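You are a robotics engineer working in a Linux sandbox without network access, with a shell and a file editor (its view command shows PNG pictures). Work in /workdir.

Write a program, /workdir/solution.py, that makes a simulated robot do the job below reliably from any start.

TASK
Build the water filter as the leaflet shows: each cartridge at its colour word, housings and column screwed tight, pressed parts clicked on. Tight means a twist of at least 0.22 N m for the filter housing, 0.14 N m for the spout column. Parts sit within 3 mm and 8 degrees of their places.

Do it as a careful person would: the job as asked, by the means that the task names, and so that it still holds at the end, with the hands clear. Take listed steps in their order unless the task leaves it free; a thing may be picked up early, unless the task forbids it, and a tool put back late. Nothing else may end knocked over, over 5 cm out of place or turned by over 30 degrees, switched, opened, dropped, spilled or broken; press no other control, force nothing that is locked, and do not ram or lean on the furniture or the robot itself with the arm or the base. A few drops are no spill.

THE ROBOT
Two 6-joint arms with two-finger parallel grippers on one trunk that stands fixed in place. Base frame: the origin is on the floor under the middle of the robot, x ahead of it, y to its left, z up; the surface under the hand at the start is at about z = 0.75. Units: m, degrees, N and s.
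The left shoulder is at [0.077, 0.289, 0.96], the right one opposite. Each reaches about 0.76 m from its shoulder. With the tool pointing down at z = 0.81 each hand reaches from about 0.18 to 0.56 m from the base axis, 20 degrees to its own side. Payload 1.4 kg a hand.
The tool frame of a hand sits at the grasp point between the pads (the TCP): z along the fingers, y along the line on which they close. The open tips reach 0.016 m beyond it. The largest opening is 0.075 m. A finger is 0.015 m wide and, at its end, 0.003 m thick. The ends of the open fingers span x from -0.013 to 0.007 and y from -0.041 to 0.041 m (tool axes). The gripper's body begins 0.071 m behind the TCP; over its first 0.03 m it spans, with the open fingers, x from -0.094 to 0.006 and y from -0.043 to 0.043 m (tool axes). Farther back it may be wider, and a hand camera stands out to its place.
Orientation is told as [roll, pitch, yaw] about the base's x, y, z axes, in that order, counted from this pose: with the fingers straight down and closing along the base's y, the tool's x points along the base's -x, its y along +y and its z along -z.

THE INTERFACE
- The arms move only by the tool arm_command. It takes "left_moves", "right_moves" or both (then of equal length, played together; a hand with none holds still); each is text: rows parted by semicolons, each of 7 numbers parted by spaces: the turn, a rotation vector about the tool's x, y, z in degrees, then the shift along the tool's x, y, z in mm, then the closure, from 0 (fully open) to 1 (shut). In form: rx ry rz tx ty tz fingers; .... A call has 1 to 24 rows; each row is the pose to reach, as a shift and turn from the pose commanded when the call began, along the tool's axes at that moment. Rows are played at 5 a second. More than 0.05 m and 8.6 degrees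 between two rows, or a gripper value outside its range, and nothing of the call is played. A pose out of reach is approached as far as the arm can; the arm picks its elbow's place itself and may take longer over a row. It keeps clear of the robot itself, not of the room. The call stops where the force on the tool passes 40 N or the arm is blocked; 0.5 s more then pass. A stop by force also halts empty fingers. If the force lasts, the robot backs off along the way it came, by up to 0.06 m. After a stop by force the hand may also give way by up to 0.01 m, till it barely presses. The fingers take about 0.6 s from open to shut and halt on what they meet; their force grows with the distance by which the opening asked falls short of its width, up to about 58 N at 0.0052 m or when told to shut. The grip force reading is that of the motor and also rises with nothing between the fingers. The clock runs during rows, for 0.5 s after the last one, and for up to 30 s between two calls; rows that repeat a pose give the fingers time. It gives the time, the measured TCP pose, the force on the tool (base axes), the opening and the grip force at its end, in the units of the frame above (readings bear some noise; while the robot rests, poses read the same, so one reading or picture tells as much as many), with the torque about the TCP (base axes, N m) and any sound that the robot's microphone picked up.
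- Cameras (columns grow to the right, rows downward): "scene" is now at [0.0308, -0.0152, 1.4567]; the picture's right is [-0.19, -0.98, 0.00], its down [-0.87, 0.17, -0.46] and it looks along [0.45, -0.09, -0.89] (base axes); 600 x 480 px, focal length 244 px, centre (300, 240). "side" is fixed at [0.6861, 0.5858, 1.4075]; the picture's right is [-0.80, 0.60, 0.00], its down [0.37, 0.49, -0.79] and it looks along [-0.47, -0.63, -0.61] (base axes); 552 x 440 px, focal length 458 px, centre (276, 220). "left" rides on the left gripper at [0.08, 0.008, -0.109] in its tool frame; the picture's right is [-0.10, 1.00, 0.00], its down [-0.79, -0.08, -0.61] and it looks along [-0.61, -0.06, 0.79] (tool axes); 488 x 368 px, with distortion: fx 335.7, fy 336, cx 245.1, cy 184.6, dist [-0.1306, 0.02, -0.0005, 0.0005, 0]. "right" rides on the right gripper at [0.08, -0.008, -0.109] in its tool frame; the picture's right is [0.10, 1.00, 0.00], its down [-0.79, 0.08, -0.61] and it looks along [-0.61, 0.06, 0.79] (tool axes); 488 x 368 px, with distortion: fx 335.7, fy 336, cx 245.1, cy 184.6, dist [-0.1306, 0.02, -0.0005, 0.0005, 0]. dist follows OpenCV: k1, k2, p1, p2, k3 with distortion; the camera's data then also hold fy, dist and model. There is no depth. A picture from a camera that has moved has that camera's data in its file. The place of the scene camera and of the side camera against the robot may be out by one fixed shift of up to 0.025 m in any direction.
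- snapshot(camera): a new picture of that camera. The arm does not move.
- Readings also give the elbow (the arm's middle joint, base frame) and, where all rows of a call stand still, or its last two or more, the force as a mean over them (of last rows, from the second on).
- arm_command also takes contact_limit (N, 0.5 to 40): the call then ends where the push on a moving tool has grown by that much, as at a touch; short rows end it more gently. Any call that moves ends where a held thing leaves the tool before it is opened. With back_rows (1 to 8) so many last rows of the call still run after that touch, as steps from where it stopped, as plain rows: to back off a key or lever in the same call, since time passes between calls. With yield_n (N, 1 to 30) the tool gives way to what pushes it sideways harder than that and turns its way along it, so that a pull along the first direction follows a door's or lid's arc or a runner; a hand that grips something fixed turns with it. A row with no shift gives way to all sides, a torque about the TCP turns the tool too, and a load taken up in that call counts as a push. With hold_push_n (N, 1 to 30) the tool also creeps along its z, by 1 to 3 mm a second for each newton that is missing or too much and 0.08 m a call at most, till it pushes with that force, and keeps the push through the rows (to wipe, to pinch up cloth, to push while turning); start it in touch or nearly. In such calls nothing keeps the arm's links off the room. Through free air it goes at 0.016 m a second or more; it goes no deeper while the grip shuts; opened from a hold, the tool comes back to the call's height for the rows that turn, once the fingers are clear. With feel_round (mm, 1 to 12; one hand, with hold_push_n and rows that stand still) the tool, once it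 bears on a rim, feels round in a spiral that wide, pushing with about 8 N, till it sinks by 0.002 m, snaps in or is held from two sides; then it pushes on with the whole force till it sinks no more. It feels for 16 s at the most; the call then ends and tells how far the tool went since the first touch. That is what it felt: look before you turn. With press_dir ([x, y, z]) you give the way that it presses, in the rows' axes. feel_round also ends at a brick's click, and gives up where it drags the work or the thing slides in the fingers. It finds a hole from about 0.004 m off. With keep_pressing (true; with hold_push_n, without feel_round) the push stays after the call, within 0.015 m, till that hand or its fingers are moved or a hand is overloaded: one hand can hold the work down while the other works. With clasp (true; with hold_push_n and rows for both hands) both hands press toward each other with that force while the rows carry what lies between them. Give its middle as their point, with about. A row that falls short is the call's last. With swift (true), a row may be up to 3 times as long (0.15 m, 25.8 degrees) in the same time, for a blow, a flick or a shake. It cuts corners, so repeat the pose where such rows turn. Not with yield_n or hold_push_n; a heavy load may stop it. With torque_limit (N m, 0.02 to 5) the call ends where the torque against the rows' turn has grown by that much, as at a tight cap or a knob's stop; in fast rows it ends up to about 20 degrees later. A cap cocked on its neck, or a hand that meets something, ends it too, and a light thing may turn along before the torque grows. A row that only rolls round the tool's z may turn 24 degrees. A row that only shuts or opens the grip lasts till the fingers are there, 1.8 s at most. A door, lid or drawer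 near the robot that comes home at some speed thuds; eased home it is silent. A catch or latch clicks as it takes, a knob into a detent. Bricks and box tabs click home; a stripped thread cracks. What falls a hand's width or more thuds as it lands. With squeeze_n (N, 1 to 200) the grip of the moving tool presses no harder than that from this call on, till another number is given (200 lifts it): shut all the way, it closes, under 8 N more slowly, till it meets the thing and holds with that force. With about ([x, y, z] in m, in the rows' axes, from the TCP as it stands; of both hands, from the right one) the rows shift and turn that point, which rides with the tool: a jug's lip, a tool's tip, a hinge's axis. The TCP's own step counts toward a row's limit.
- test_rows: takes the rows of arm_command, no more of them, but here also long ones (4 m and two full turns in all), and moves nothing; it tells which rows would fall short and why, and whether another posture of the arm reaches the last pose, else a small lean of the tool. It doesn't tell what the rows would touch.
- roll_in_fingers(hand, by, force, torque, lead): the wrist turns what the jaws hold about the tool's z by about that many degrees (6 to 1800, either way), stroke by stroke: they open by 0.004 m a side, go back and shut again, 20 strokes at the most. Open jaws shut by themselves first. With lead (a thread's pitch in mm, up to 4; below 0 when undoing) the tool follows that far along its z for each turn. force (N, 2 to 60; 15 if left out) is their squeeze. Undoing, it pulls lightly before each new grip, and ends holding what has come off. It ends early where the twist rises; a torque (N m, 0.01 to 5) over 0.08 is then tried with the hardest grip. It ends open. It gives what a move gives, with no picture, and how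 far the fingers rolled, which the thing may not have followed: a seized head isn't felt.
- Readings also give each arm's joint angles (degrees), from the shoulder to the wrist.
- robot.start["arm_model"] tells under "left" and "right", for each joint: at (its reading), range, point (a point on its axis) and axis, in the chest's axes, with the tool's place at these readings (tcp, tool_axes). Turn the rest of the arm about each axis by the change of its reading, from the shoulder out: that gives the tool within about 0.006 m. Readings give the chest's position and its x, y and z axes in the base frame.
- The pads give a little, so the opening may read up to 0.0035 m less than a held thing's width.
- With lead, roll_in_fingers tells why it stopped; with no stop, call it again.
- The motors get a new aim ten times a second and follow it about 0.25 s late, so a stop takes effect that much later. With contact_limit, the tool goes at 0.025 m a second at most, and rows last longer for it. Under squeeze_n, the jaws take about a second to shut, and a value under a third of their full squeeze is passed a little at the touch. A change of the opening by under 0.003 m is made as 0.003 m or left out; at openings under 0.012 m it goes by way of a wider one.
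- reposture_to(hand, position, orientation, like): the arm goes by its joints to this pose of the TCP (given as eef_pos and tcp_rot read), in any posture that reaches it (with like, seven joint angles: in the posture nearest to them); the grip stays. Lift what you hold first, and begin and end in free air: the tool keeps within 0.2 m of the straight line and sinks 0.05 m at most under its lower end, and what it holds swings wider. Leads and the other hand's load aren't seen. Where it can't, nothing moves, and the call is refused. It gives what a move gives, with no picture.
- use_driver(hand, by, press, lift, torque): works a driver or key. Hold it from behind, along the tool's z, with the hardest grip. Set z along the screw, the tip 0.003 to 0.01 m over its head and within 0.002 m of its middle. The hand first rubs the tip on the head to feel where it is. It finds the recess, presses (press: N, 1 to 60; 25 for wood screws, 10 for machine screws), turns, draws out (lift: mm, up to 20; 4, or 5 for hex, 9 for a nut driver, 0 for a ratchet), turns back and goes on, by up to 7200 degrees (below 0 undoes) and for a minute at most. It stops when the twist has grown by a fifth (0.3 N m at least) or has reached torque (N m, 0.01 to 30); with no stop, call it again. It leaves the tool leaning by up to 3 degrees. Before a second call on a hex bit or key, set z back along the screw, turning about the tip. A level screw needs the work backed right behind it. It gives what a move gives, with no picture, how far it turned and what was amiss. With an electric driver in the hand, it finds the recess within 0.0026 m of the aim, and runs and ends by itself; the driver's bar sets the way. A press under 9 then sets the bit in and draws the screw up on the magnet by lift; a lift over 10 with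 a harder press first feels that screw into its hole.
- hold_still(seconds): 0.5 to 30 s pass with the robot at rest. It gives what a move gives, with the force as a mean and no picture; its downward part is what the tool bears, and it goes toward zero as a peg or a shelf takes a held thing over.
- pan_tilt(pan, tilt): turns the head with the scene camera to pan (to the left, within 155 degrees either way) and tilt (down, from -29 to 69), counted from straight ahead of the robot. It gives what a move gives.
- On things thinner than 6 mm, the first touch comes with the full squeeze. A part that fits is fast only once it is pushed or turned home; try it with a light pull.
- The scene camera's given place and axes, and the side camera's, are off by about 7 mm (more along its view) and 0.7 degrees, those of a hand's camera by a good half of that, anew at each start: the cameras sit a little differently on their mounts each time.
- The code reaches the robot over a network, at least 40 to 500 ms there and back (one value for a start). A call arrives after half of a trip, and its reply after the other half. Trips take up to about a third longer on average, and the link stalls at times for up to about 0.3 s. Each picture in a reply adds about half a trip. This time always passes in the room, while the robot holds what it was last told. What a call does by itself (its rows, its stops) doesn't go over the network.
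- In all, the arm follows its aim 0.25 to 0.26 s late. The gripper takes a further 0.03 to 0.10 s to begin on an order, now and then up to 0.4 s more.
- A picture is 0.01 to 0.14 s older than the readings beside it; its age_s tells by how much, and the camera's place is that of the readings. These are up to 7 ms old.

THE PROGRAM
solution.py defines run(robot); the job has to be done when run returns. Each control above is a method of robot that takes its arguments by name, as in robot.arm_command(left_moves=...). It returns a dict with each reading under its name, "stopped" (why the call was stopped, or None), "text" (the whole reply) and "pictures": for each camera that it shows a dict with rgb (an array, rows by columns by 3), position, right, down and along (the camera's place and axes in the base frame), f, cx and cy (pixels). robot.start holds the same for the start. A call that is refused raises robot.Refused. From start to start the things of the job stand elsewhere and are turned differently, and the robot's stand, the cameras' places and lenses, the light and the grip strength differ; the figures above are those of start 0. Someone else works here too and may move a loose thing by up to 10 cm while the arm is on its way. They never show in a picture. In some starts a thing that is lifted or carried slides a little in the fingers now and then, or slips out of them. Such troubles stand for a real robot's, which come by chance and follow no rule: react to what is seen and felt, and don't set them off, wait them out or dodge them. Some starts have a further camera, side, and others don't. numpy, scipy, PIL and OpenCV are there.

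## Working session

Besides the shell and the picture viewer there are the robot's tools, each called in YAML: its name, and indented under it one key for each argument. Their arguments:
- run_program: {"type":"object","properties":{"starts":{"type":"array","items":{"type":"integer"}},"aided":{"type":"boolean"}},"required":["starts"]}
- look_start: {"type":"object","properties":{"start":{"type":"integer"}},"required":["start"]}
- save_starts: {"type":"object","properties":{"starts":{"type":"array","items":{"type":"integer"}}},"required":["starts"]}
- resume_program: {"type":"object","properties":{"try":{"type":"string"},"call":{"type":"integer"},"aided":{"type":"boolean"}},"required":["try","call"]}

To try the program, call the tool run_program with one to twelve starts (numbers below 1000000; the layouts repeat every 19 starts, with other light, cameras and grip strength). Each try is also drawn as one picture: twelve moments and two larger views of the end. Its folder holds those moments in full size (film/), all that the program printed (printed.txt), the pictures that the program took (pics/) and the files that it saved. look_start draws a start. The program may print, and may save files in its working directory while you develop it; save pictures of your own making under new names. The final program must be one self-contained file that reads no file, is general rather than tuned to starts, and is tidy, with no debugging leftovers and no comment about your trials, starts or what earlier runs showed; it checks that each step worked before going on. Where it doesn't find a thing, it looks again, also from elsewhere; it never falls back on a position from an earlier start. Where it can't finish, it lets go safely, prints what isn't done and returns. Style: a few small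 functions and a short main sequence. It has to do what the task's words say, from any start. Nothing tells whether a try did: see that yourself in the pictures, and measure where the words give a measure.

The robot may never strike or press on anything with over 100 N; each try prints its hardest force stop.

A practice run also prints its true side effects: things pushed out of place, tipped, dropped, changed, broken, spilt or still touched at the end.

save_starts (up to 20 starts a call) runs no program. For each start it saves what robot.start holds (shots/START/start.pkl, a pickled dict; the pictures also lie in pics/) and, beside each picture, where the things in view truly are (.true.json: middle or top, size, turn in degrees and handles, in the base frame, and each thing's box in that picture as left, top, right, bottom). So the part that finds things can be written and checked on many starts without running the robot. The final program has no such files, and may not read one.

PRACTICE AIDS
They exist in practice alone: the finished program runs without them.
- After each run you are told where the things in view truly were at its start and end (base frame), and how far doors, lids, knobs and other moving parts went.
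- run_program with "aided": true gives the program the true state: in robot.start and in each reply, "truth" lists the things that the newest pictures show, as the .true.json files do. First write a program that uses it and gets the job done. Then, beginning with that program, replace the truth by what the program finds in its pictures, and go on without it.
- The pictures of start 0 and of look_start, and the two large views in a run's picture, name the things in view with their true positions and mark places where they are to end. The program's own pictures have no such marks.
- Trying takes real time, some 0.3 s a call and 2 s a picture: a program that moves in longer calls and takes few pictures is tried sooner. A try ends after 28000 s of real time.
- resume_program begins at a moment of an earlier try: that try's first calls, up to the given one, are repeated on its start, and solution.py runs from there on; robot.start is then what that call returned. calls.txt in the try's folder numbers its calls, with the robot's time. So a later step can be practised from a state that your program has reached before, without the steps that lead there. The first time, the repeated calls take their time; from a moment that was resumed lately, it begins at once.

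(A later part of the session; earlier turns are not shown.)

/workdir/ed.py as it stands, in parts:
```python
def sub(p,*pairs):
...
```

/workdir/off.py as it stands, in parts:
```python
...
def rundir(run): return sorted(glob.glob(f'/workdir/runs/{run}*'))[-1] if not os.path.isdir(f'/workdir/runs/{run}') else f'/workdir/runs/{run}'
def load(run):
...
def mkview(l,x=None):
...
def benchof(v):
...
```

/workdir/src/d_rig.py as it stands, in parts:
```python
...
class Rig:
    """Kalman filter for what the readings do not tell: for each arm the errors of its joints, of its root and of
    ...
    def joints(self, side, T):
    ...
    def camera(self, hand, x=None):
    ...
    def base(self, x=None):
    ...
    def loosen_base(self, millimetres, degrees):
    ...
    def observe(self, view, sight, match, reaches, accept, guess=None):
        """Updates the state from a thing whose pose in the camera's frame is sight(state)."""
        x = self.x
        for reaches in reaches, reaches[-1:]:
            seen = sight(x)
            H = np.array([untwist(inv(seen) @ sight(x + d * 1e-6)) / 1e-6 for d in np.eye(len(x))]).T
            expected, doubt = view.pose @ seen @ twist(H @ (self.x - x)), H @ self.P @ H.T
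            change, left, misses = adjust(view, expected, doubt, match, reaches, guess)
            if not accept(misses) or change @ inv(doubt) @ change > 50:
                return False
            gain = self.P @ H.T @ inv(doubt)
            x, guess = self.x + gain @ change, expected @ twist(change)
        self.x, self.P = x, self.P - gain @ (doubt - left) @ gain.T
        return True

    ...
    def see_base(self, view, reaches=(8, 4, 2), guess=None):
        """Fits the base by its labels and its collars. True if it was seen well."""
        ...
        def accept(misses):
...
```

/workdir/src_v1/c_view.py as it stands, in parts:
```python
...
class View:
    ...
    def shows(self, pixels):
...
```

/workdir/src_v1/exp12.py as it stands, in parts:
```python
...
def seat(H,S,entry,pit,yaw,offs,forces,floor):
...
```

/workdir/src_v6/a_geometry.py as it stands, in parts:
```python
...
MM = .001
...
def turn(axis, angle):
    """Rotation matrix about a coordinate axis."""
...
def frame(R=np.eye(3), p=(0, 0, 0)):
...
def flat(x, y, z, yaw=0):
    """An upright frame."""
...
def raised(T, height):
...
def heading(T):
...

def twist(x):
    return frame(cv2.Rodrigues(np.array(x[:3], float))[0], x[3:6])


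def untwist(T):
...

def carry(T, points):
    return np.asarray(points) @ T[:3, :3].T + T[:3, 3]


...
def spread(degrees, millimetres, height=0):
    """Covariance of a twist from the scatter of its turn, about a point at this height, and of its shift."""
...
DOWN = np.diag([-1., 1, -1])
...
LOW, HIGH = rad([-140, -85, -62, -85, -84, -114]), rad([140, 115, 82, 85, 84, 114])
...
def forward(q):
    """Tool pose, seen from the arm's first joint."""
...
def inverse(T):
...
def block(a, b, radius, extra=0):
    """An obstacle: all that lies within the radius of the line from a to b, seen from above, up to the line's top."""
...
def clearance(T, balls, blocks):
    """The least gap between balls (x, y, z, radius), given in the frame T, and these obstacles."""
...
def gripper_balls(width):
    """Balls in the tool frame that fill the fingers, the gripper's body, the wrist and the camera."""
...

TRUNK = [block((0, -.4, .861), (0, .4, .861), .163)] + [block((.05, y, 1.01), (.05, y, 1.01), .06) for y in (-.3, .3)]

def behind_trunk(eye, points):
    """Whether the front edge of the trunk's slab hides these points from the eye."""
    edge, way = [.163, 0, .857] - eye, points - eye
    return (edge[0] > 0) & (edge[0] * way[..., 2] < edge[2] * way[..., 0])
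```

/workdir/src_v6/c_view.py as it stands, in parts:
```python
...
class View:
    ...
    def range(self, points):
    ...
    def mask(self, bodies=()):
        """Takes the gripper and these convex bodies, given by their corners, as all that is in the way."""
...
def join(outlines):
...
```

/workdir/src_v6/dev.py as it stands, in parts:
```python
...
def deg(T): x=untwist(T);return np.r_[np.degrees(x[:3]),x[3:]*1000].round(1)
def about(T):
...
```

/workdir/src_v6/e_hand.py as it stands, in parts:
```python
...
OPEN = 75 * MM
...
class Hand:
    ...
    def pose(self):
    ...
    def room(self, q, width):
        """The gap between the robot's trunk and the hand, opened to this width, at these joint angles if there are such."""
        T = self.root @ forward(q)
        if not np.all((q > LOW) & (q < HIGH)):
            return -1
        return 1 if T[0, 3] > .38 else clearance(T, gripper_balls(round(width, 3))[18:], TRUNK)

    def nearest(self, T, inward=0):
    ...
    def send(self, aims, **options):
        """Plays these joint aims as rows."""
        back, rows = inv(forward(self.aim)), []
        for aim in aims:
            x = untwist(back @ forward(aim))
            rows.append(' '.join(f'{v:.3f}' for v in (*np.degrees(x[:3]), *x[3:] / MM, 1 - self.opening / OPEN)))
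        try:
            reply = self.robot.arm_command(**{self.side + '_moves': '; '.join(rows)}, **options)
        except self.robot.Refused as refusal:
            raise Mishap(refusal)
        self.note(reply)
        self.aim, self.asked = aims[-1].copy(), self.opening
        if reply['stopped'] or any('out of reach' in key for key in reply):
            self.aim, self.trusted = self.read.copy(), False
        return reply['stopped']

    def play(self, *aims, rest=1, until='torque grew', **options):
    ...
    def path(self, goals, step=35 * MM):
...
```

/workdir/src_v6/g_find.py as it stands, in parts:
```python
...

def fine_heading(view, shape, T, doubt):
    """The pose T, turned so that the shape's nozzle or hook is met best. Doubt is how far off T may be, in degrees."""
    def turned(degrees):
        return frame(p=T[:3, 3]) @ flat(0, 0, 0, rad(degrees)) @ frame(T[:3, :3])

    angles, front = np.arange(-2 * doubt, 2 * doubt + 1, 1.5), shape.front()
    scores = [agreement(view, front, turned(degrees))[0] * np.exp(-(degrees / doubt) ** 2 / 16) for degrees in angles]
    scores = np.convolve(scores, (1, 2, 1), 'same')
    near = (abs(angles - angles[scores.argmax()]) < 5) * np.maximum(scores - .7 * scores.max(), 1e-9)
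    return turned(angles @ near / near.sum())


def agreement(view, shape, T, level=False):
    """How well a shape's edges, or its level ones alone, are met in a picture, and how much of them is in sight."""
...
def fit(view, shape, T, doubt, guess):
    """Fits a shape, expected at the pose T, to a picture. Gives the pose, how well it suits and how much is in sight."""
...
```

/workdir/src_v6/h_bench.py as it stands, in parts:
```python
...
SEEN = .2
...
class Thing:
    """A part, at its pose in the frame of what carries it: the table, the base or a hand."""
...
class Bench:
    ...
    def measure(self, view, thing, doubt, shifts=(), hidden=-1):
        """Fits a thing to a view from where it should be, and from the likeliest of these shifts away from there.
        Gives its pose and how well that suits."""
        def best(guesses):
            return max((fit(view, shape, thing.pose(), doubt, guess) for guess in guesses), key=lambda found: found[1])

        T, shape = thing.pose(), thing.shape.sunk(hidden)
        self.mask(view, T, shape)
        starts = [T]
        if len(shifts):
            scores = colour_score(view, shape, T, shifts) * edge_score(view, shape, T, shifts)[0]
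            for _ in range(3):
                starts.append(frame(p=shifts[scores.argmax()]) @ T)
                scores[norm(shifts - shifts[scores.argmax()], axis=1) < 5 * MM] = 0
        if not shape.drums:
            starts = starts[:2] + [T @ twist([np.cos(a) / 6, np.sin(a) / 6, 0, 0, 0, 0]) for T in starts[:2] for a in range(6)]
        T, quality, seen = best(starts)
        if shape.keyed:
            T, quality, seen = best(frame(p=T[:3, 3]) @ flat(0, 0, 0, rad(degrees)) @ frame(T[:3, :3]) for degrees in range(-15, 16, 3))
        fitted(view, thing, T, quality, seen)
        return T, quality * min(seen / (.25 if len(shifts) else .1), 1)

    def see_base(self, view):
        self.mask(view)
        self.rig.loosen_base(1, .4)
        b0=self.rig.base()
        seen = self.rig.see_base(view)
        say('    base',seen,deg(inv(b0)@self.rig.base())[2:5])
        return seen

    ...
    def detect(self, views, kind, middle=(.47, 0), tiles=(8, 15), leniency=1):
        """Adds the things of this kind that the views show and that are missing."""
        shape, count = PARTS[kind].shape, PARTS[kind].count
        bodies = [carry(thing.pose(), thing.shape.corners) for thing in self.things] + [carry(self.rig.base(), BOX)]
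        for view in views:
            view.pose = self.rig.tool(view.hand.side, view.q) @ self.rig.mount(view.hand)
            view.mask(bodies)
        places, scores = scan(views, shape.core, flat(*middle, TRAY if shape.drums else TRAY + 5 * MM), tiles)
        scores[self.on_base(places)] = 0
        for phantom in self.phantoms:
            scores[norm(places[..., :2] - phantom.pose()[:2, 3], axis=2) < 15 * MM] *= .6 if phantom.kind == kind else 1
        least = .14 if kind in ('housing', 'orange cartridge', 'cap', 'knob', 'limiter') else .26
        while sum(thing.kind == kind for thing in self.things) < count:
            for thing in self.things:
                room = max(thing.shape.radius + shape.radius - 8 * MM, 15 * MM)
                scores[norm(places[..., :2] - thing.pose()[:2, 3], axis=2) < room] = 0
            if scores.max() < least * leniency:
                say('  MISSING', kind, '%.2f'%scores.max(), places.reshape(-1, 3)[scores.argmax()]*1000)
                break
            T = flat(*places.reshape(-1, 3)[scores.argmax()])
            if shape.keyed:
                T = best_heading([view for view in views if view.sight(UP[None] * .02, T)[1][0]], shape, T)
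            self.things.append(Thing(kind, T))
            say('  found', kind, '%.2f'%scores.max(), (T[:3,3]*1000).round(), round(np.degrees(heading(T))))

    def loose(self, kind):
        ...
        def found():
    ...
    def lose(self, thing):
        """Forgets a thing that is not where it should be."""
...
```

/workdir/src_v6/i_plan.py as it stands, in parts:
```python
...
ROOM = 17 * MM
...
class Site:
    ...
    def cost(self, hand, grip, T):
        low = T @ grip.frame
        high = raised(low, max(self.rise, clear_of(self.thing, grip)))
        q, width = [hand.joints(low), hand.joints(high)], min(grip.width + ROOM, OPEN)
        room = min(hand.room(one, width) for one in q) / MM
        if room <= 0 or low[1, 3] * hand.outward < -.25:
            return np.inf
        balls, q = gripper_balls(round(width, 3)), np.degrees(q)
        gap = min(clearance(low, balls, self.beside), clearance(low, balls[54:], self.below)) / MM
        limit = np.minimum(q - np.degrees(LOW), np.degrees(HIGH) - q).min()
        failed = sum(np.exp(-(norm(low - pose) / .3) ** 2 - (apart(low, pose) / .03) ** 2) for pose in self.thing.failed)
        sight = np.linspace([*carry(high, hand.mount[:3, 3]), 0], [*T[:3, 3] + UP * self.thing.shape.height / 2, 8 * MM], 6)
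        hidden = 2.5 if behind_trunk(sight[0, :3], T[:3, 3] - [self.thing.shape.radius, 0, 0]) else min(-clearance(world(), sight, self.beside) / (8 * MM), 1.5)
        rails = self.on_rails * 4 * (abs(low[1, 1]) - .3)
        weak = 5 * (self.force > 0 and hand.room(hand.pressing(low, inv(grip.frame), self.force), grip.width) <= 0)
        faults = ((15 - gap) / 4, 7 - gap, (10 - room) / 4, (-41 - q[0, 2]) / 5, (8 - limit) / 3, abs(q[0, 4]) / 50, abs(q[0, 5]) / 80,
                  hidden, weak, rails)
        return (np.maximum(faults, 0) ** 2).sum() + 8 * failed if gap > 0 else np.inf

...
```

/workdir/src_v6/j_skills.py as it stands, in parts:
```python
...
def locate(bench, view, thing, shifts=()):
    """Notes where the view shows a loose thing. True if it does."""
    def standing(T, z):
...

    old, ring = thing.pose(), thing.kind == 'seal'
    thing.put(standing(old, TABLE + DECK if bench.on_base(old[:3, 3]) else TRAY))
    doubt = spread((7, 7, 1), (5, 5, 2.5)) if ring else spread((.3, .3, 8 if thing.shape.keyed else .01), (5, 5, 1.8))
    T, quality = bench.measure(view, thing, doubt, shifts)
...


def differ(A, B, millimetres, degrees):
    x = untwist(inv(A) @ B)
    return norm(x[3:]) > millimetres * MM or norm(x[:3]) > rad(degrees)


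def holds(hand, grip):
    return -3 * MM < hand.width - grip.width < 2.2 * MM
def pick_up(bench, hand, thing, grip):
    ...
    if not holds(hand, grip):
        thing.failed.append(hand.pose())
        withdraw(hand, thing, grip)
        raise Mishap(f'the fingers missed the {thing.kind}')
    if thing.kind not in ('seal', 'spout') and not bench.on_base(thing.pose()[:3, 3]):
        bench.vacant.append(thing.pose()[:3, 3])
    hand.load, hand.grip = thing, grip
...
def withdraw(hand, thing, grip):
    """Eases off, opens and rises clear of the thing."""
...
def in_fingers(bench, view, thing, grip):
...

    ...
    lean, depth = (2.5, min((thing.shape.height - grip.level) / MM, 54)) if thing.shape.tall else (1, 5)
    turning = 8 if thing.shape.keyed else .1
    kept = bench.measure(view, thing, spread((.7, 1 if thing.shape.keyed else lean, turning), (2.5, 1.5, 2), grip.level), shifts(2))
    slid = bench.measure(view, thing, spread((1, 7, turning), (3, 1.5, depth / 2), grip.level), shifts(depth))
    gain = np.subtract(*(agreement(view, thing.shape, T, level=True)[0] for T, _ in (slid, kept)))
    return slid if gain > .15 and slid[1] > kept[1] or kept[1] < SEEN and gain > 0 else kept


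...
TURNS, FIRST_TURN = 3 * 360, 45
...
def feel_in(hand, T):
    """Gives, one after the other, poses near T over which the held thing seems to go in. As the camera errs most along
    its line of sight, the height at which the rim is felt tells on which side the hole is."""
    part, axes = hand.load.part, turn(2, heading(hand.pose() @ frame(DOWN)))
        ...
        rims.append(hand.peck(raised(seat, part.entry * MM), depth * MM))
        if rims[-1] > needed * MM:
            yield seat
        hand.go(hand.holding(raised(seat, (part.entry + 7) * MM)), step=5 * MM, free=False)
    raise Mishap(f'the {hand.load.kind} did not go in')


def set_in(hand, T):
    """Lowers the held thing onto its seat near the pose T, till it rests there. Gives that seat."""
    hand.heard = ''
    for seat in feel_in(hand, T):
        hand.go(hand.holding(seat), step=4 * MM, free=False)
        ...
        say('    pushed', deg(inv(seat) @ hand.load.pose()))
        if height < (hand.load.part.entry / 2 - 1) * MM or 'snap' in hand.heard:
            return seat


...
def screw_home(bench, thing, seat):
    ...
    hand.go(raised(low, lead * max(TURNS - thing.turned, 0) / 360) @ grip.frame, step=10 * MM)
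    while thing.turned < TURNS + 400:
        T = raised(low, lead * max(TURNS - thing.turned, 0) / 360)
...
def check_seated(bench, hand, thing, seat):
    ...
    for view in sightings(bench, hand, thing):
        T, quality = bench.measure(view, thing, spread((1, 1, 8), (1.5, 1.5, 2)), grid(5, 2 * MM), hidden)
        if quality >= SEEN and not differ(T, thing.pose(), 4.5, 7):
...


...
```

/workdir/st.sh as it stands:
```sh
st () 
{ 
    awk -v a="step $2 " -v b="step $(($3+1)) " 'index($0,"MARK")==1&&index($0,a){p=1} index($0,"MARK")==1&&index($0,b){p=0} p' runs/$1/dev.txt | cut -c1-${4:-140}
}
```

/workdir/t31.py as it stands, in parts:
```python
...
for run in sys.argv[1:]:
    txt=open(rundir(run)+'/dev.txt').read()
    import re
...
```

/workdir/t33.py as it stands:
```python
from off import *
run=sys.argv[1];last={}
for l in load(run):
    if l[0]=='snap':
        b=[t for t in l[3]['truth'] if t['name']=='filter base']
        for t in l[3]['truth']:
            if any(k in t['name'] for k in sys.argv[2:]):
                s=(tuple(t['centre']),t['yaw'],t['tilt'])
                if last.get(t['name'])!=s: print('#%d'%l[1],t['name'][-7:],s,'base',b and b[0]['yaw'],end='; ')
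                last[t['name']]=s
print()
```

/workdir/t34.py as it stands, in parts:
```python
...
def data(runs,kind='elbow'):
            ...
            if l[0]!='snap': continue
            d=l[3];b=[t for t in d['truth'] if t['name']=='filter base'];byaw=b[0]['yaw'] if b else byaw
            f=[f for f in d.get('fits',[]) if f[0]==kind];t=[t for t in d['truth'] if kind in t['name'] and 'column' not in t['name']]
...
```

```bash
cd /workdir && cat > t42.py <<'E'
from off import *
import re
D=[]
for run in sorted(glob.glob('runs/02[3-8]_*')):
    if not os.path.exists(run+'/log.pkl'): continue
    for l in pickle.load(open(run+'/log.pkl','rb')):
        if l[0]!='call': continue
        r=l[4];bad=[v for k,v in r.items() if 'out of reach' in k and 'body' in str(v)]
        for side in('left','right'):
            if side+'_moves' in l[3]:
                T=frame(Rotation.from_euler('xyz',r[side+'_tcp_rot'],degrees=True).as_matrix()@DOWN,r[side+'_eef_pos'])
                if T[0,3]>.36: continue
                short=float(re.search(r'short by ([\d.]+)',bad[0]).group(1)) if bad else 0
                D.append((run[5:],l[1],side,T,r[side+'_width'],bool(bad),short))
pickle.dump(D,open('trunkD.pkl','wb'));print(len(D))
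E
python3 t42.py; cat > t43.py <<'E'
from off import *
D=pickle.load(open('trunkD.pkl','rb'));seen=set()
rows=[]
for run,n,side,T,w,bad,short in D:
    B=gripper_balls(round(w,3));root=Rig.ROOT[side];q=inverse(inv(root)@T)
    g1=clearance(T,B[18:],TRUNK[:1])*1000;g2=clearance(T,B[18:],TRUNK[1:])*1000
    cam=carry(inv(root@flat(0,0,0,q[0])),carry(T,[.09,0,-.121]))*1000
    key=(side,tuple((T[:3,3]/.006).round()),about(T),bad)
    if key in seen or min(g1,g2)>(30 if bad else 9): continue
    seen.add(key);rows.append((g2<g1,bad,min(g1,g2),f'{run[:3]}/{run[-3:]} {n} {side[0]} {(T[:3,3]*1000).round()} {about(T)} slab {g1:.0f} sh {g2:.0f} cam {cam.round()} '+(f'BAD {short*1000:.0f}' if bad else '')))
for r in sorted(rows): print(r[3])
E
python3 t43.py
```

```text
3722
023/t38 260 r [ 286. -202.  812.] p35 y38 slab -12 sh 42 cam [ 111.  -27. -100.] 
025/100 694 r [ 257. -258.  814.] p40 y58 slab -8 sh 59 cam [ 129.  -67. -112.] 
023/t38 336 r [ 267. -207.  821.] p37 y52 slab -4 sh 49 cam [116. -45. -95.] 
025/100 695 r [ 262. -259.  804.] p41 y58 slab -4 sh 62 cam [ 133.  -67. -123.] 
025/111 260 l [294. 162. 775.] p20 y-27 slab -2 sh 76 cam [ 146.   -8. -102.] 
023/t38 171 r [ 297. -324.  810.] p32 y-36 slab -1 sh 63 cam [128.  53. -96.] 
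023/t38 172 r [ 298. -321.  800.] p32 y-36 slab -1 sh 64 cam [ 129.   54. -105.] 
023/t38 264 r [ 300. -197.  818.] p38 y38 slab -0 sh 54 cam [ 124.  -27. -102.] 
025/111 259 l [293. 164. 784.] p19 y-27 slab 0 sh 76 cam [145.  -8. -91.] 
023/t38 290 r [ 302. -199.  817.] p39 y38 slab 1 sh 55 cam [ 124.  -28. -106.] 
023/t38 251 r [ 302. -197.  800.] p38 y38 slab 1 sh 56 cam [ 125.  -27. -120.] 
023/t38 247 r [ 302. -198.  817.] p38 y39 slab 2 sh 56 cam [ 125.  -28. -104.] 
023/t38 278 r [ 304. -197.  818.] p39 y38 slab 2 sh 57 cam [ 126.  -27. -105.] 
025/111 262 l [298. 159. 775.] p20 y-27 slab 3 sh 81 cam [ 151.   -9. -103.] 
023/t38 250 r [ 302. -196.  802.] p37 y38 slab 3 sh 57 cam [ 126.  -27. -115.] 
025/100 699 r [ 267. -260.  838.] p41 y58 slab 3 sh 66 cam [138. -67. -89.] 
028/107 531 r [ 312. -302.  796.] p39 y-31 slab 3 sh 73 cam [ 142.   47. -127.] 
025/111 263 l [299. 157. 776.] p21 y-27 slab 3 sh 82 cam [ 151.   -9. -103.] 
023/t38 277 r [ 303. -197.  804.] p38 y38 slab 3 sh 58 cam [ 127.  -27. -115.] 
023/t38 281 r [ 305. -193.  819.] p40 y38 slab 3 sh 58 cam [ 128.  -25. -105.] 
028/107 532 r [ 312. -299.  786.] p39 y-31 slab 4 sh 74 cam [ 143.   49. -136.] 
023/t38 249 r [ 304. -195.  810.] p38 y38 slab 4 sh 58 cam [ 128.  -27. -110.] 
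023/t38 271 r [ 305. -195.  818.] p40 y38 slab 4 sh 58 cam [ 128.  -26. -106.] 
023/t38 275 r [ 305. -195.  816.] p39 y38 slab 4 sh 59 cam [ 128.  -26. -107.] 
023/t38 267 r [ 304. -196.  812.] p38 y38 slab 4 sh 58 cam [ 128.  -27. -109.] 
028/100 298 l [204. 393. 831.] p28 y95 slab 4 sh 66 cam [138. -92. -64.] 
028/114 236 r [206. 105. 777.] p-3 y56 slab 5 sh 128 cam [349.  29. -58.] 
024/t68 462 r [ 198. -390.  809.] p3 y28 slab 5 sh 57 cam [  94. -102.  -35.] 
028/117 495 r [ 295. -295.  802.] p44 y46 slab 5 sh 84 cam [ 157.  -58. -134.] 
023/t38 269 r [ 306. -196.  811.] p39 y38 slab 5 sh 60 cam [ 129.  -27. -111.] 
025/100 634 r [ 291. -177.  814.] p41 y-48 slab 6 sh 153 cam [ 258.   71. -114.] 
028/117 496 r [ 296. -294.  791.] p44 y46 slab 6 sh 85 cam [ 157.  -58. -145.] 
028/114 234 r [207. 107. 780.] p-2 y56 slab 6 sh 129 cam [350.  29. -55.] 
024/t68 162 r [ 290. -297.  813.] p25 y3 slab 6 sh 30 cam [ 98.  -5. -75.] 
028/111 828 r [ 314. -308.  814.] p45 y36 slab 6 sh 70 cam [ 151.  -59. -123.] 
028/100 595 r [ 292. -179.  813.] p41 y-48 slab 6 sh 152 cam [ 256.   72. -115.] 
028/111 829 r [ 314. -306.  805.] p45 y36 slab 7 sh 69 cam [ 150.  -59. -133.] 
023/t38 572 r [ 275. -297.  812.] p24 y-12 slab 7 sh 20 cam [ 89.  26. -74.] 
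028/107 527 r [ 318. -301.  823.] p39 y30 slab 7 sh 76 cam [ 144.  -49. -101.] 
028/117 493 r [ 296. -291.  821.] p44 y47 slab 7 sh 86 cam [ 157.  -57. -116.] 
028/100 597 r [ 293. -178.  793.] p41 y-48 slab 7 sh 154 cam [ 258.   71. -136.] 
023/t38 268 r [ 308. -194.  812.] p39 y38 slab 7 sh 62 cam [ 131.  -27. -110.] 
024/t61 281 r [ 263. -288.  801.] p19 y-10 slab 7 sh 14 cam [ 82.  27. -74.] 
028/100 731 r [ 294. -244.  814.] p34 y46 slab 7 sh 66 cam [129. -58. -96.] 
024/t68 160 r [ 291. -297.  815.] p25 y3 slab 7 sh 31 cam [ 99.  -5. -74.] 
023/t38 261 r [ 287. -202.  838.] p35 y38 slab 8 sh 43 cam [112. -27. -74.] 
023/t38 570 r [ 276. -297.  813.] p24 y-12 slab 8 sh 21 cam [ 90.  26. -73.] 
023/t38 272 r [ 308. -193.  812.] p39 y39 slab 8 sh 62 cam [ 132.  -27. -109.] 
023/t38 287 r [ 309. -194.  818.] p40 y38 slab 8 sh 63 cam [ 132.  -26. -105.] 
023/t38 280 r [ 309. -191.  810.] p39 y38 slab 8 sh 63 cam [ 133.  -26. -114.] 
028/114 156 l [299. 286. 829.] p31 y27 slab 8 sh 58 cam [122. -57. -73.] 
028/117 532 r [ 317. -348.  804.] p37 y-33 slab 8 sh 63 cam [ 129.   45. -115.] 
024/t68 287 r [ 205. -380.  812.] p14 y19 slab 8 sh 34 cam [ 79. -87. -51.] 
025/100 639 r [ 294. -177.  782.] p41 y-48 slab 8 sh 155 cam [ 260.   71. -146.] 
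028/111 832 r [ 317. -308.  844.] p46 y36 slab 8 sh 68 cam [151. -59. -95.] 
025/100 637 r [ 294. -177.  784.] p41 y-48 slab 8 sh 155 cam [ 260.   71. -144.] 
028/100 217 l [201. 225. 787.] p-3 y-43 slab 9 sh 10 cam [ 78.  27. -47.] 
028/100 220 l [201. 224. 775.] p-3 y-43 slab 9 sh 11 cam [ 78.  26. -59.] 
028/100 287 l [206. 395. 806.] p28 y95 slab 9 sh 68 cam [140. -93. -89.] 
028/111 826 r [ 318. -308.  840.] p45 y35 slab 9 sh 72 cam [151. -57. -97.] 
028/117 499 r [ 299. -295.  822.] p44 y46 slab 9 sh 88 cam [ 160.  -58. -114.] 
028/129 268 l [249. 338. 774.] p9 y57 slab 9 sh 61 cam [109. -83. -79.] 
023/t38 187 r [ 307. -136.  834.] p34 y-25 slab 9 sh 174 cam [243.  79. -76.] 
023/t38 252 r [ 302. -197.  799.] p38 y38 slab 1 sh 56 cam [ 125.  -27. -121.] BAD 25
028/100 264 l [201. 309. 822.] p6 y-55 slab 5 sh 50 cam [ 82. 100. -28.] BAD 22
028/100 263 l [201. 310. 822.] p6 y-55 slab 5 sh 50 cam [ 82. 100. -28.] BAD 20
028/100 289 l [206. 394. 804.] p28 y95 slab 8 sh 67 cam [140. -93. -91.] BAD 9
028/100 251 l [208. 393. 785.] p36 y110 slab 10 sh 77 cam [ 186.  -82. -130.] BAD 7
028/100 239 l [210. 394. 784.] p36 y109 slab 10 sh 77 cam [ 186.  -82. -131.] BAD 6
028/100 299 l [203. 394. 832.] p28 y95 slab 11 sh 65 cam [138. -92. -64.] BAD 7
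025/106 251 l [172. 157. 878.] p-8 y3 slab 23 sh 65 cam [117. -91.  50.] BAD 18
025/106 289 l [171. 158. 878.] p-8 y4 slab 23 sh 66 cam [118. -91.  51.] BAD 20
025/106 256 l [170. 160. 879.] p-8 y3 slab 23 sh 64 cam [115. -90.  51.] BAD 6
025/106 272 l [170. 160. 879.] p-8 y4 slab 23 sh 64 cam [115. -91.  51.] BAD 20
023/t38 328 r [ 301. -199.  798.] p45 y53 slab 24 sh 77 cam [ 146.  -43. -140.] BAD 16
025/106 255 l [171. 160. 879.] p-8 y3 slab 24 sh 64 cam [116. -90.  52.] BAD 22
025/106 285 l [166. 162. 880.] p-9 y5 slab 24 sh 64 cam [114. -92.  53.] BAD 20
025/106 268 l [166. 161. 880.] p-9 y4 slab 25 sh 63 cam [114. -91.  54.] BAD 18
024/t68 468 r [ 219. -337.  902.] p7 y-1 slab 66 sh -11 cam [ 58. -18.  50.] 
024/t61 460 r [ 211. -262.  894.] p24 y-13 slab 53 sh 1 cam [60. 57.  7.] 
028/129 513 r [ 236. -298.  792.] p8 y5 slab 21 sh 2 cam [ 71.  -8. -60.] 
028/129 514 r [ 237. -299.  782.] p8 y4 slab 11 sh 4 cam [ 72.  -7. -70.] 
028/129 516 r [ 240. -300.  783.] p9 y-2 slab 11 sh 5 cam [ 73.   4. -70.] 
024/t68 229 r [ 205. -377.  813.] p14 y4 slab 15 sh 5 cam [ 61. -62. -51.] 
028/129 511 r [ 234. -300.  823.] p7 y15 slab 46 sh 5 cam [ 72. -29. -28.] 
025/100 244 l [204. 310. 808.] p-3 y-26 slab 18 sh 6 cam [ 64.  51. -27.] 
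025/100 245 l [203. 310. 786.] p-4 y-26 slab 18 sh 7 cam [ 66.  51. -48.] 
028/114 277 l [204. 282. 772.] p-5 y-36 slab 17 sh 8 cam [ 68.  46. -60.] 
028/100 262 l [212. 352. 906.] p5 y29 slab 64 sh 8 cam [ 74. -32.  56.] 
025/100 246 l [204. 311. 775.] p-4 y-26 slab 19 sh 8 cam [ 67.  52. -58.] 
028/129 518 r [ 245. -300.  820.] p9 y-2 slab 46 sh 9 cam [ 77.   5. -35.] 
024/t68 223 r [ 207. -382.  814.] p14 y4 slab 17 sh 9 cam [ 65. -63. -51.] 
025/100 660 r [ 218. -249.  786.] p1 y1 slab 26 sh 9 cam [ 76.  32. -55.] 
028/100 632 r [ 216. -252.  790.] p1 y-2 slab 31 sh 9 cam [ 75.  35. -50.] 
028/114 274 l [206. 283. 783.] p-5 y-36 slab 16 sh 9 cam [ 69.  47. -49.] 
025/100 486 l [234. 224. 949.] p28 y-25 slab 105 sh -12 cam [54.  2. 55.] BAD 7
024/t68 466 r [ 219. -336.  902.] p7 y-1 slab 66 sh -11 cam [ 58. -18.  50.] BAD 1
025/100 516 l [215. 198. 953.] p27 y-34 slab 100 sh -9 cam [50.  1. 59.] BAD 18
025/100 224 l [184. 377. 910.] p6 y14 slab 54 sh -7 cam [46. 33. 61.] BAD 4
025/100 226 l [183. 378. 910.] p6 y15 slab 54 sh -7 cam [46. 32. 61.] BAD 5
023/t38 8 r [ 208. -195.  949.] p23 y36 slab 91 sh -4 cam [51. -2. 65.] BAD 12
025/100 230 l [176. 378. 915.] p5 y19 slab 59 sh -0 cam [40. 25. 68.] BAD 7
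025/100 232 l [182. 379. 914.] p4 y23 slab 59 sh 0 cam [47. 17. 69.] BAD 3
024/t61 458 r [ 211. -262.  894.] p24 y-13 slab 52 sh 1 cam [60. 57.  7.] BAD 7
025/100 242 l [203. 309. 906.] p-2 y-9 slab 58 sh 3 cam [57. 18. 70.] BAD 3
024/t61 306 r [ 238. -296.  888.] p10 y-17 slab 73 sh 7 cam [72. 36. 32.] BAD 17
028/114 523 r [ 204. -336.  927.] p8 y-5 slab 78 sh 7 cam [ 44. -18.  75.] BAD 7
028/100 634 r [ 220. -253.  824.] p2 y-2 slab 44 sh 9 cam [ 76.  34. -18.] BAD 20
028/114 529 r [ 194. -339.  926.] p6 y-2 slab 74 sh 9 cam [ 39. -24.  77.] BAD 5
028/100 613 r [ 220. -250.  848.] p1 y2 slab 47 sh 10 cam [78. 29.  8.] BAD 20
025/106 195 l [261. 250. 897.] p22 y-15 slab 89 sh 10 cam [78.  1. 16.] BAD 5
028/100 614 r [ 219. -250.  848.] p0 y2 slab 47 sh 10 cam [78. 29.  8.] BAD 23
025/100 268 l [172. 369. 940.] p7 y33 slab 84 sh 21 cam [27. -4. 89.] BAD 12
```

```bash
cd /workdir && . ./st.sh; st 028_start106 1 2 130 | head -60; python3 t33.py 028_start106 base | cut -c1-900
```

```text
MARK 78 t=150 step 1 seal cpu 42
  plan seal [ 426. -248.  759.] 0.8 right direct p10 y68 p10 y30 level 0
    #81 fit seal  q 0.70 seen 0.92 [-1.  -1.1  0. ] [-4.7  5.2  2.2] z 760.9
   at grasp [-0.7  0.5 -0.   2.4  1.9  1.9]
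   width 4.4 of 4.3
   lag 0.4
    #87 fit seal held q 0.65 seen 0.74 [-2.5 -0.1  0.3] [-0.9  0.6  1.6] z 812.3
    #87 fit seal held q 0.66 seen 0.74 [-2.   0.4 -0.3] [-1.4  0.5  2.4] z 813.1
    base True [ 0.  -0.3 -0.1]
    release [ 0.1  0.2  0.5 -1.6  0.8  3.7]
    truth (18, [0.777, 0.805])
    base True [-0.2  1.8  1.8]
    seal flat 0.65 hang 0.97 255
    pinch right p20 y75
    width 8.9 [-0.1  0.1  0.1  0.8  0.2  0.4] (17, [0.779, 0.802])
    width 6.7 [-2.6  2.1  2.2  5.5 10.8 -9.3] (6, [0.781, 0.794])
    base False [ 0. -0.  0.]
    seal flat 0.34 hang 0.52 165
    pinch left p20 y-15
    width 0.0 [-0.2 -0.1 -0.   0.5 -1.1 -0.4] (0, [0.78, 0.785])
    width 0.0 [ -0.5   0.1  -0.   -7.8  -1.  -20.5] (0, [0.78, 0.785])
    base False [ 0. -0.  0.]
    seal flat 0.15 hang 0.33 30
    base False [ 0. -0.  0.]
    seal flat 0.11 hang 0.17 15
    base False [ 0. -0.  0.]
    seal flat 0.15 hang 0.38 30
    base False [ 0. -0.  0.]
    seal flat 0.13 hang 0.15 15
  MISHAP the seal did not lie down round its collar
  MISSING seal 0.06 [ 362.5 -165.   758.7]
  plan seal [ 402. -337.  759.] 0.8 right direct p10 y-66 p10 y30 level 0
    #131 fit seal  q 0.72 seen 0.89 [0.4 0.7 0. ] [-1.3  1.9  2.4] z 761.1
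   at grasp [ 0.5  0.3  0.1  2.5 -2.4  1.7]
   width 4.4 of 4.3
   lag 0.7
    #137 fit seal held q 0.64 seen 0.69 [-2.2  1.2 -0.8] [-1.5 -2.   1.2] z 811.0
    #137 fit seal held q 0.65 seen 0.67 [-2.2  1.1 -2.9] [-1.7 -2.4  1.6] z 811.4
    base False [ 0. -0.  0.]
    base True [-0.3  1.  -3.9]
    #141 fit seal held q 0.65 seen 0.68 [ 0.2 -0.3 -0.4] [-0.2 -0.5  0.7] z 810.1
    #141 fit seal held q 0.65 seen 0.67 [ 0.7 -0.2  5.9] [-0.3 -0.7  1. ] z 810.5
    base False [-0.  0. -0.]
    release [ 0.  -0.4 -0.   1.7 -0.1  5.3]
    truth (23, [0.777, 0.809])
    base False [-0.  0. -0.]
    seal flat 0.63 hang 0.85 135
    pinch left p20 y-46
    width 3.0 [  1.7  -0.4   1.4  -2.9 -10.  -10.7] (23, [0.777, 0.809])
    width 0.0 [  0.5  -0.6   0.9  -9.7  -5.9 -31.8] (23, [0.777, 0.809])
    base False [-0.  0. -0.]
    seal flat 0.68 hang 0.97 120
    pinch left p20 y-61
    width 0.0 [ 1.7  0.8  0.   0.9 -5.  -4.6] (23, [0.777, 0.809])
    width 0.0 [  1.2   0.9  -0.1  -6.6  -2.4 -26.2] (23, [0.777, 0.809])
    base False [-0.  0. -0.]
    seal flat 0.65 hang 0.95 90
    pinch left p20 y-91
    width 0.0 [ 0.5 -0.5  0.  -2.8 -2.5 -4. ] (26, [0.778, 0.811])
    width 0.0 [  0.8  -0.2   0.4 -10.8  -2.4 -25.3] (23, [0.78, 0.806])
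#3 er base ((0.35, -0.04, 0.776), -90.0, 0) base -90.0; #99 er base ((0.342, -0.044, 0.776), -94.0, 0) base -94.0; 
```

```bash
cd /workdir && cat > t44.py <<'E'
from off import *
import re,off
CH=[]
src=open('src/d_rig.py').read().replace("            if not accept(misses) or","            CH.append(change @ inv(doubt) @ change)\n            if not accept(misses) or")
exec(src)
import off;off.Rig=Rig
for run in sys.argv[1:]:
    L=load(run);txt=open(rundir(run)+'/dev.txt').read();n0=int(re.search(r'MARK (\d+)',txt).group(1));last=None;b0=None;out=[]
    snaps=[l for l in L if l[0]=='snap' and l[1]>n0]
    for l,nx in zip(snaps,snaps[1:]):
        if np.allclose(l[3]['P'][48:,48:],nx[3]['P'][48:,48:],atol=1e-12): continue
        t=[t for t in l[3]['truth'] if t['name']=='filter base'];t=t and (*np.round(np.array(t[0]['centre'][:2])*1000).tolist(),t[0]['yaw'])
        res=[]
        for loose in (0,1):
            v=mkview(l);b=benchof(v);b.mask(v);B=v.rig.base();v.rig.loosen_base(*((1,.4),(8,4))[loose]);CH.clear()
            ok=v.rig.see_base(v,(12,5,3,2),B) if loose else v.rig.see_base(v)
            res.append((ok,CH[0],deg(inv(B)@v.rig.base())[2:5]))
        out.append((res[0][0],res[1][0],res[0][1]))
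        if (res[0][0] and res[0][1]>15) or (res[1][0] and not res[0][0]) or (t and last and t!=last) or norm(res[1][2][1:])>3.5 or abs(res[1][2][0])>1.2: print(run[-3:],l[1],l[2][0],' | '.join('%s chi %.0f %s'%r for r in res),t,'MOVED' if t and last and t!=last else '')
        last=t or last
    o=np.array(out);print(run,len(o),o[:,:2].mean(0),np.percentile(o[o[:,0]>0,2],[50,90,99]))
E
python3 t44.py 028_start106 028_start127 028_start111 028_start100 2>&1 | cut -c1-150
```

```text
106 99 r False chi 8 [ 0. -0.  0.] | True chi 3 [-3.9  2.2 -8.5] (342.0, -44.0, -94.0) MOVED
106 107 l False chi 0 [ 0. -0.  0.] | True chi 6 [-3.7  1.8 -9.4] (342.0, -44.0, -94.0) 
106 111 l False chi 3 [ 0. -0.  0.] | True chi 4 [-3.9  1.9 -9.3] (342.0, -44.0, -94.0) 
106 113 l False chi 8 [ 0. -0.  0.] | True chi 3 [ -3.8   1.9 -10.1] (342.0, -44.0, -94.0) 
106 137 r False chi 5 [ 0. -0.  0.] | True chi 3 [ -3.6   1.4 -10.1] (342.0, -44.0, -94.0) 
106 139 r True chi 3 [-0.3  1.  -3.9] | True chi 2 [-3.9  1.2 -9.6] (342.0, -44.0, -94.0) 
106 141 r False chi 9 [-0.  0. -0.] | True chi 1 [-3.7  2.  -5. ] (342.0, -44.0, -94.0) 
106 146 r False chi 8 [-0.  0. -0.] | True chi 5 [-3.5  0.9 -5.5] (342.0, -44.0, -94.0) 
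106 155 l False chi 6 [-0.  0. -0.] | True chi 1 [-3.3  0.3 -4.6] (342.0, -44.0, -94.0) 
106 162 l False chi 0 [-0.  0. -0.] | True chi 6 [-3.5  1.  -5.4] (342.0, -44.0, -94.0) 
106 169 l False chi 1 [-0.  0. -0.] | True chi 3 [-3.6  0.2 -4.3] (342.0, -44.0, -94.0) 
106 181 r True chi 16 [-3.5  0.5 -5. ] | True chi 2 [-3.6  0.6 -5.2] (342.0, -44.0, -94.0) 
028_start106 17 [0.353 0.941] [ 4.23  12.546 16.082]
127 100 r True chi 18 [-1.2  0.5 -2. ] | True chi 7 [-1.3  0.5 -2.3] (548.0, -91.0, -91.0) MOVED
127 124 l True chi 6 [ 0.6 -0.9 -0.8] | True chi 3 [ 0.7 -1.2 -1. ] (545.0, -89.0, -90.0) MOVED
127 149 r True chi 2 [-0.1  0.5 -0.6] | False chi 0 [0. 0. 0.] (545.0, -88.0, -90.0) MOVED
127 162 l True chi 21 [ 1.2 -2.2 -2.3] | True chi 3 [ 1.4 -2.7 -2.9] (541.0, -85.0, -89.0) MOVED
028_start127 51 [0.529 0.471] [ 2.665  9.648 20.153]
111 107 r True chi 16 [-0.   0.3  0.6] | True chi 15 [-0.1  0.4  0.7] (462.0, -44.0, -88.0) 
111 115 l True chi 5 [-0.  -1.1  0.6] | True chi 4 [-0.  -1.5  0.8] (462.0, -43.0, -88.0) MOVED
111 137 r False chi 8 [ 0. -0.  0.] | True chi 1 [-0.4  3.3  1.9] (462.0, -43.0, -88.0) 
028_start111 58 [0.586 0.586] [ 1.708  4.934 13.941]
100 107 l True chi 13 [-1.1 -0.1  2. ] | True chi 2 [-1.2 -0.2  2.4] (386.0, -30.0, 2.0) MOVED
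100 129 r True chi 13 [ 0.3 -2.3 -1.8] | True chi 4 [ 0.3 -2.9 -2.2] (383.0, -32.0, 3.0) MOVED
100 151 l True chi 9 [-0.1 -1.1  0.1] | True chi 8 [-0.1 -1.4  0.1] (383.0, -31.0, 3.0) MOVED
100 427 r True chi 1 [0.2 1.2 0.4] | True chi 0 [0.2 1.3 0.5] (382.0, -31.0, 3.0) MOVED
100 505 r False chi 2 [0. 0. 0.] | False chi 0 [0. 0. 0.] (382.0, -30.0, 3.0) MOVED
028_start100 60 [0.517 0.483] [ 1.394  4.945 13.291]
```

```bash
cd /workdir && python3 - <<'E'
from ed import sub
sub('a_',"TRUNK = [block((0, -.4, .861), (0, .4, .861), .163)] + [block((.05, y, 1.01), (.05, y, 1.01), .06) for y in (-.3, .3)]",
"TRUNK = [block((0, -.4, .861), (0, .4, .861), .163)] + [block((.05, y, .95), (.05, y, .95), .06) for y in (-.3, .3)]",
"edge, way = [.163, 0, .857] - eye","edge, way = [.168, 0, .861] - eye",
"def twist(x):","""def swivelled(T, angle):
    \"\"\"The pose T, turned about the upright through it.\"\"\"
    return frame(turn(2, angle) @ T[:3, :3], T[:3, 3])


def twist(x):""",
"def carry(T, points):","""def differ(A, B, millimetres, degrees):
    x = untwist(inv(A) @ B)
    return norm(x[3:]) > millimetres * MM or norm(x[:3]) > rad(degrees)


def carry(T, points):""")
sub('e_','''        """The gap between the robot's trunk and the hand, opened to this width, at these joint angles if there are such."""
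        T = self.root @ forward(q)
        if not np.all((q > LOW) & (q < HIGH)):
            return -1
        return 1 if T[0, 3] > .38 else clearance(T, gripper_balls(round(width, 3))[18:], TRUNK)
''','''        """The gap that the hand, opened to this width, keeps to the trunk and the upper arm at these joint angles."""
        T, balls = forward(q), gripper_balls(round(width, 3))
        if not np.all((q > LOW) & (q < HIGH)):
            return -1
        if T[0, 3] > .32:
            return 1
        x, y, z = turn(1, -q[1]) @ (turn(2, -q[0]) @ carry(T, (.09, 0, -.121)) - [.02, 0, 0])
        return min(clearance(self.root @ T, balls[18:-2], TRUNK) - 6 * MM, clearance(self.root @ T, balls[-2:], TRUNK),
                   norm([x, max(abs(y) - .02, 0), min(z, 0)]) - .062)
''',
'''        if reply['stopped'] or any('out of reach' in key for key in reply):
            self.aim, self.trusted = self.read.copy(), False
        return reply['stopped']
''','''        if reply['stopped'] or any('out of reach' in key for key in reply):
            self.aim, self.trusted = self.read.copy(), False
            return reply['stopped'] or 'the arm was blocked' * differ(forward(self.read), forward(aims[-1]), 15, 10)
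''')
sub('g_','''    def turned(degrees):
        return frame(p=T[:3, 3]) @ flat(0, 0, 0, rad(degrees)) @ frame(T[:3, :3])

    angles, front = np.arange(-2 * doubt, 2 * doubt + 1, 1.5), shape.front()
    scores = [agreement(view, front, turned(degrees))[0] * np.exp(-(degrees / doubt) ** 2 / 16) for degrees in angles]
    scores = np.convolve(scores, (1, 2, 1), 'same')
    near = (abs(angles - angles[scores.argmax()]) < 5) * np.maximum(scores - .7 * scores.max(), 1e-9)
    return turned(angles @ near / near.sum())
''','''    angles, front = rad(np.arange(-27, 28, 1.5)), shape.front()
    scores = [agreement(view, front, swivelled(T, angle))[0] * np.exp(-angle ** 2) for angle in angles]
    scores = np.convolve(scores, (.25, .5, .25), 'same')
    near = (abs(angles - angles[scores.argmax()]) < rad(5)) * np.maximum(scores - .7 * scores.max(), 1e-9)
    return angles @ near / near.sum() if scores.max() > .35 else None
''','''def fine_heading(view, shape, T, doubt):
    """The pose T, turned so that the shape's nozzle or hook is met best. Doubt is how far off T may be, in degrees."""''',
'''def heading_error(view, shape, T):
    """The angle by which to turn the pose T so that the shape's nozzle or hook is met best, if that shows."""''')
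sub('h_','''        def best(guesses):
            return max((fit(view, shape, thing.pose(), doubt, guess) for guess in guesses), key=lambda found: found[1])

''','',
'''        T, quality, seen = best(starts)
        if shape.keyed:
            T, quality, seen = best(frame(p=T[:3, 3]) @ flat(0, 0, 0, rad(degrees)) @ frame(T[:3, :3]) for degrees in range(-15, 16, 3))
''','''        T, quality, seen = max((fit(view, shape, thing.pose(), doubt, guess) for guess in starts), key=lambda found: found[1])
        angle = shape.keyed and heading_error(view, shape, T)
        if angle:
            T = swivelled(T, angle)
            T, quality, seen = fit(view, shape, swivelled(thing.pose(), heading(T) - heading(thing.pose())), doubt, T)
''',
'''        self.mask(view)
        self.rig.loosen_base(1, .4)
        b0=self.rig.base()
        seen = self.rig.see_base(view)
''','''        """Fits the base: freely where its print shows that it has been pushed, else close to where it was."""
        rig, base, state = self.rig, self.rig.base(), copy.deepcopy((self.rig.x, self.rig.P))
        self.mask(view)
        rig.loosen_base(8, 4)
        seen = rig.see_base(view, (12, 5, 3, 2), base) and differ(base, rig.base(), 3, 1.2)
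        if not seen:
            rig.x, rig.P = state
            view.pose = rig.camera(view.hand)
            rig.loosen_base(1, .4)
            seen = rig.see_base(view)
''',"deg(inv(b0)@","deg(inv(base)@",
'''            self.things.append(Thing(kind, T))
''','''            self.things.append(Thing(kind, T))
            self.things[-1].failed = [pose for phantom in self.phantoms if phantom.kind == kind for pose in phantom.failed]
''')
sub('i_',"q, width = [hand.joints(low), hand.joints(high)], min(grip.width + ROOM, OPEN)\n        room = min(hand.room(one, width) for one in q) / MM",
"q, width = [hand.joints(low), hand.joints(high)], min(grip.width + ROOM, OPEN)\n        room = min(hand.room(one, width) for one in np.linspace(*q, 4)) / MM")
sub('j_','''def differ(A, B, millimetres, degrees):
    x = untwist(inv(A) @ B)
    return norm(x[3:]) > millimetres * MM or norm(x[:3]) > rad(degrees)


''','',
"spread((.3, .3, 8 if thing.shape.keyed else .01), (5, 5, 1.8))","spread((.3, .3, 1), (5, 5, 1.8))",
"    turning = 8 if thing.shape.keyed else .1\n","",
"spread((.7, 1 if thing.shape.keyed else lean, turning)","spread((.7, 1 if thing.shape.keyed else lean, 1)","spread((1, 7, turning)","spread((1, 7, 1)",
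"    return slid if gain > .15 and slid[1] > kept[1] or kept[1] < SEEN and gain > 0 else kept",
"    lower = slid[0][2, 3] < kept[0][2, 3] + 2 * MM\n    return slid if lower and gain > .15 and slid[1] > kept[1] or kept[1] < SEEN and gain > 0 else kept",
'''        thing.failed.append(hand.pose())
        withdraw(hand, thing, grip)
''','''        thing.failed.append(hand.pose())
        if hand.width < grip.width / 2:
            bench.lose(thing)
        withdraw(hand, thing, grip)
''',
'''    """Gives, one after the other, poses near T over which the held thing seems to go in. As the camera errs most along
    its line of sight, the height at which the rim is felt tells on which side the hole is."""''',
'''    """Gives, one after the other, poses near T over which the held thing seems to go in. As the camera errs most along
    its line of sight, the height at which the rim is felt tells on which side the hole is, and how high the seat."""''',
'''        if rims[-1] > needed * MM:
            yield seat
''','''        if rims[-1] > min(needed * MM, min(rims) + 4.5 * MM):
            yield raised(seat, max(-min(rims) - MM, 0) * (needed > 0))
''',
"        if height < (hand.load.part.entry / 2 - 1) * MM or 'snap' in hand.heard:",
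"        if entry - height > min(entry / 2 + MM, hand.grip.level - 2.5 * MM) or 'snap' in hand.heard:",
"    hand.heard = ''\n    for seat in feel_in(hand, T):","    hand.heard, entry = '', hand.load.part.entry * MM\n    for seat in feel_in(hand, T):",
"    while thing.turned < TURNS + 400:","    for _ in range(2 * TURNS // span):",
"spread((1, 1, 8), (1.5, 1.5, 2))","spread(1, (1.5, 1.5, 2))")
E
sed -n '/^def check_seated/,/^def mount/p' src/j_skills.py; cat p3.py
```

```text
def check_seated(bench, hand, thing, seat):
    """Looks, if need be from several sides, whether a thing sits on its seat."""
    thing.put(bench.rig.base() @ seat, bench.rig.base)
    hidden = -1 if thing.kind in ('cap', *PRESSED, *THREADS) else thing.part.entry * MM
    for view in sightings(bench, hand, thing):
        T, quality = bench.measure(view, thing, spread(1, (1.5, 1.5, 2)), grid(5, 2 * MM), hidden)
        if quality >= SEEN and not differ(T, thing.pose(), 4.5, 7):
            thing.mounted = True
            return
    bench.lose(thing)
    raise Mishap(f'the {thing.kind} was not seen on its seat')


def mount(bench, kind, seat):
from off import *
NAME={'filter housing':'housing','mineral cartridge':'orange cartridge','carbon cartridge':'black cartridge','sediment cartridge':'white cartridge','cartridge cap':'cap','flow limiter':'limiter','housing seal':'seal','inlet elbow':'elbow'}
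class Fake:
    def __init__(s,st): s.start=st
def layout(s):
    T={}
    for f in glob.glob(f'shots/{s}/pics/*.true.json'):
        for t in json.load(open(f))['things']: T[(t['name'],tuple(t['centre']))]=t
    b=Bench(Fake(pickle.load(open(f'shots/{s}/start.pkl','rb'))));pass
    for t in T.values():
        if t['name']=='filter base': b.rig.x[48:]=*t['centre'][:2],rad(t['yaw'])
        elif t['name'] in NAME: b.things.append(Thing(NAME[t['name']],flat(*t['centre'][:2],.759 if 'seal' in t['name'] else .754,np.pi)))
    el=[t for t in b.things if t.kind=='elbow'][0];el.local[0,3]+=.007;p=el.local[:3,3]
    for k,d in(('strainer',(-.015,.065)),('knob',(-.011,-.069)),('column',(.1225,-.017)),('spout',(.098,-.141))): b.things.append(Thing(k,flat(p[0]+d[0],p[1]+d[1],.754,np.pi)))
    b.backdrop=backdrop(*b.rig.x[48:50]);return b
if __name__=='__main__':
  for s in map(int,sys.argv[1:]):
    b=layout(s);t0=time.time();out=[]
    for kind,place in leaflet(b.rig):
        seat=flat(*place+UP*PARTS[kind].seat*MM,-np.pi/2);txt=kind[:3]
        for _ in range(3):
            things=[t for t in b.things if t.kind==kind and not t.mounted];target=seat_site(b,things[0],seat)
            thing=min(things,key=lambda thing:min(plan(b,grips(kind),Site(b,thing,thing.pose()),target).cost,20)+30*apart(thing.pose(),target.T))
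            total,(_,hand,grip,poses),direct=plan_transfer(b,thing,target)
            if total==np.inf: txt+=' !!!INF';break
            txt+=' %s%s l%d %s c%.0f'%('' if direct else 'RELAY ',hand.side[0],round(grip.level*1000),about(poses[1]@grip.frame).replace(' ',''),total)
            if kind not in('seal','spout') and not b.on_base(thing.pose()[:3,3]): b.vacant.append(thing.pose()[:3,3])
            thing.put(poses[1])
            if direct: break
        thing.put(b.rig.base()@seat);thing.mounted=True
        if kind in THREADS:
            try: h,g,T,span=plan_strokes(b,thing);txt+=' [%s l%d %s %d]'%(h.side[0],round(g.level*1000),about(T@g.frame).replace(' ',''),span)
            except Mishap: txt+=' [!!!]'
        if kind=='seal':
            c=[plan(b,PINCHES,Site(b,thing,thing.pose()@flat(0,0,0,a),.035,keyed=True)) for a in rad([0,45,90,135])];w=max(c,key=lambda p:p.cost);txt+=' (%.0f %s)'%(w.cost,w.grip and about(w.poses[0]@w.grip.frame)[:3])
        out.append(txt)
    print('S%d %.0fs'%(s,time.time()-t0),'; '.join(out))
```

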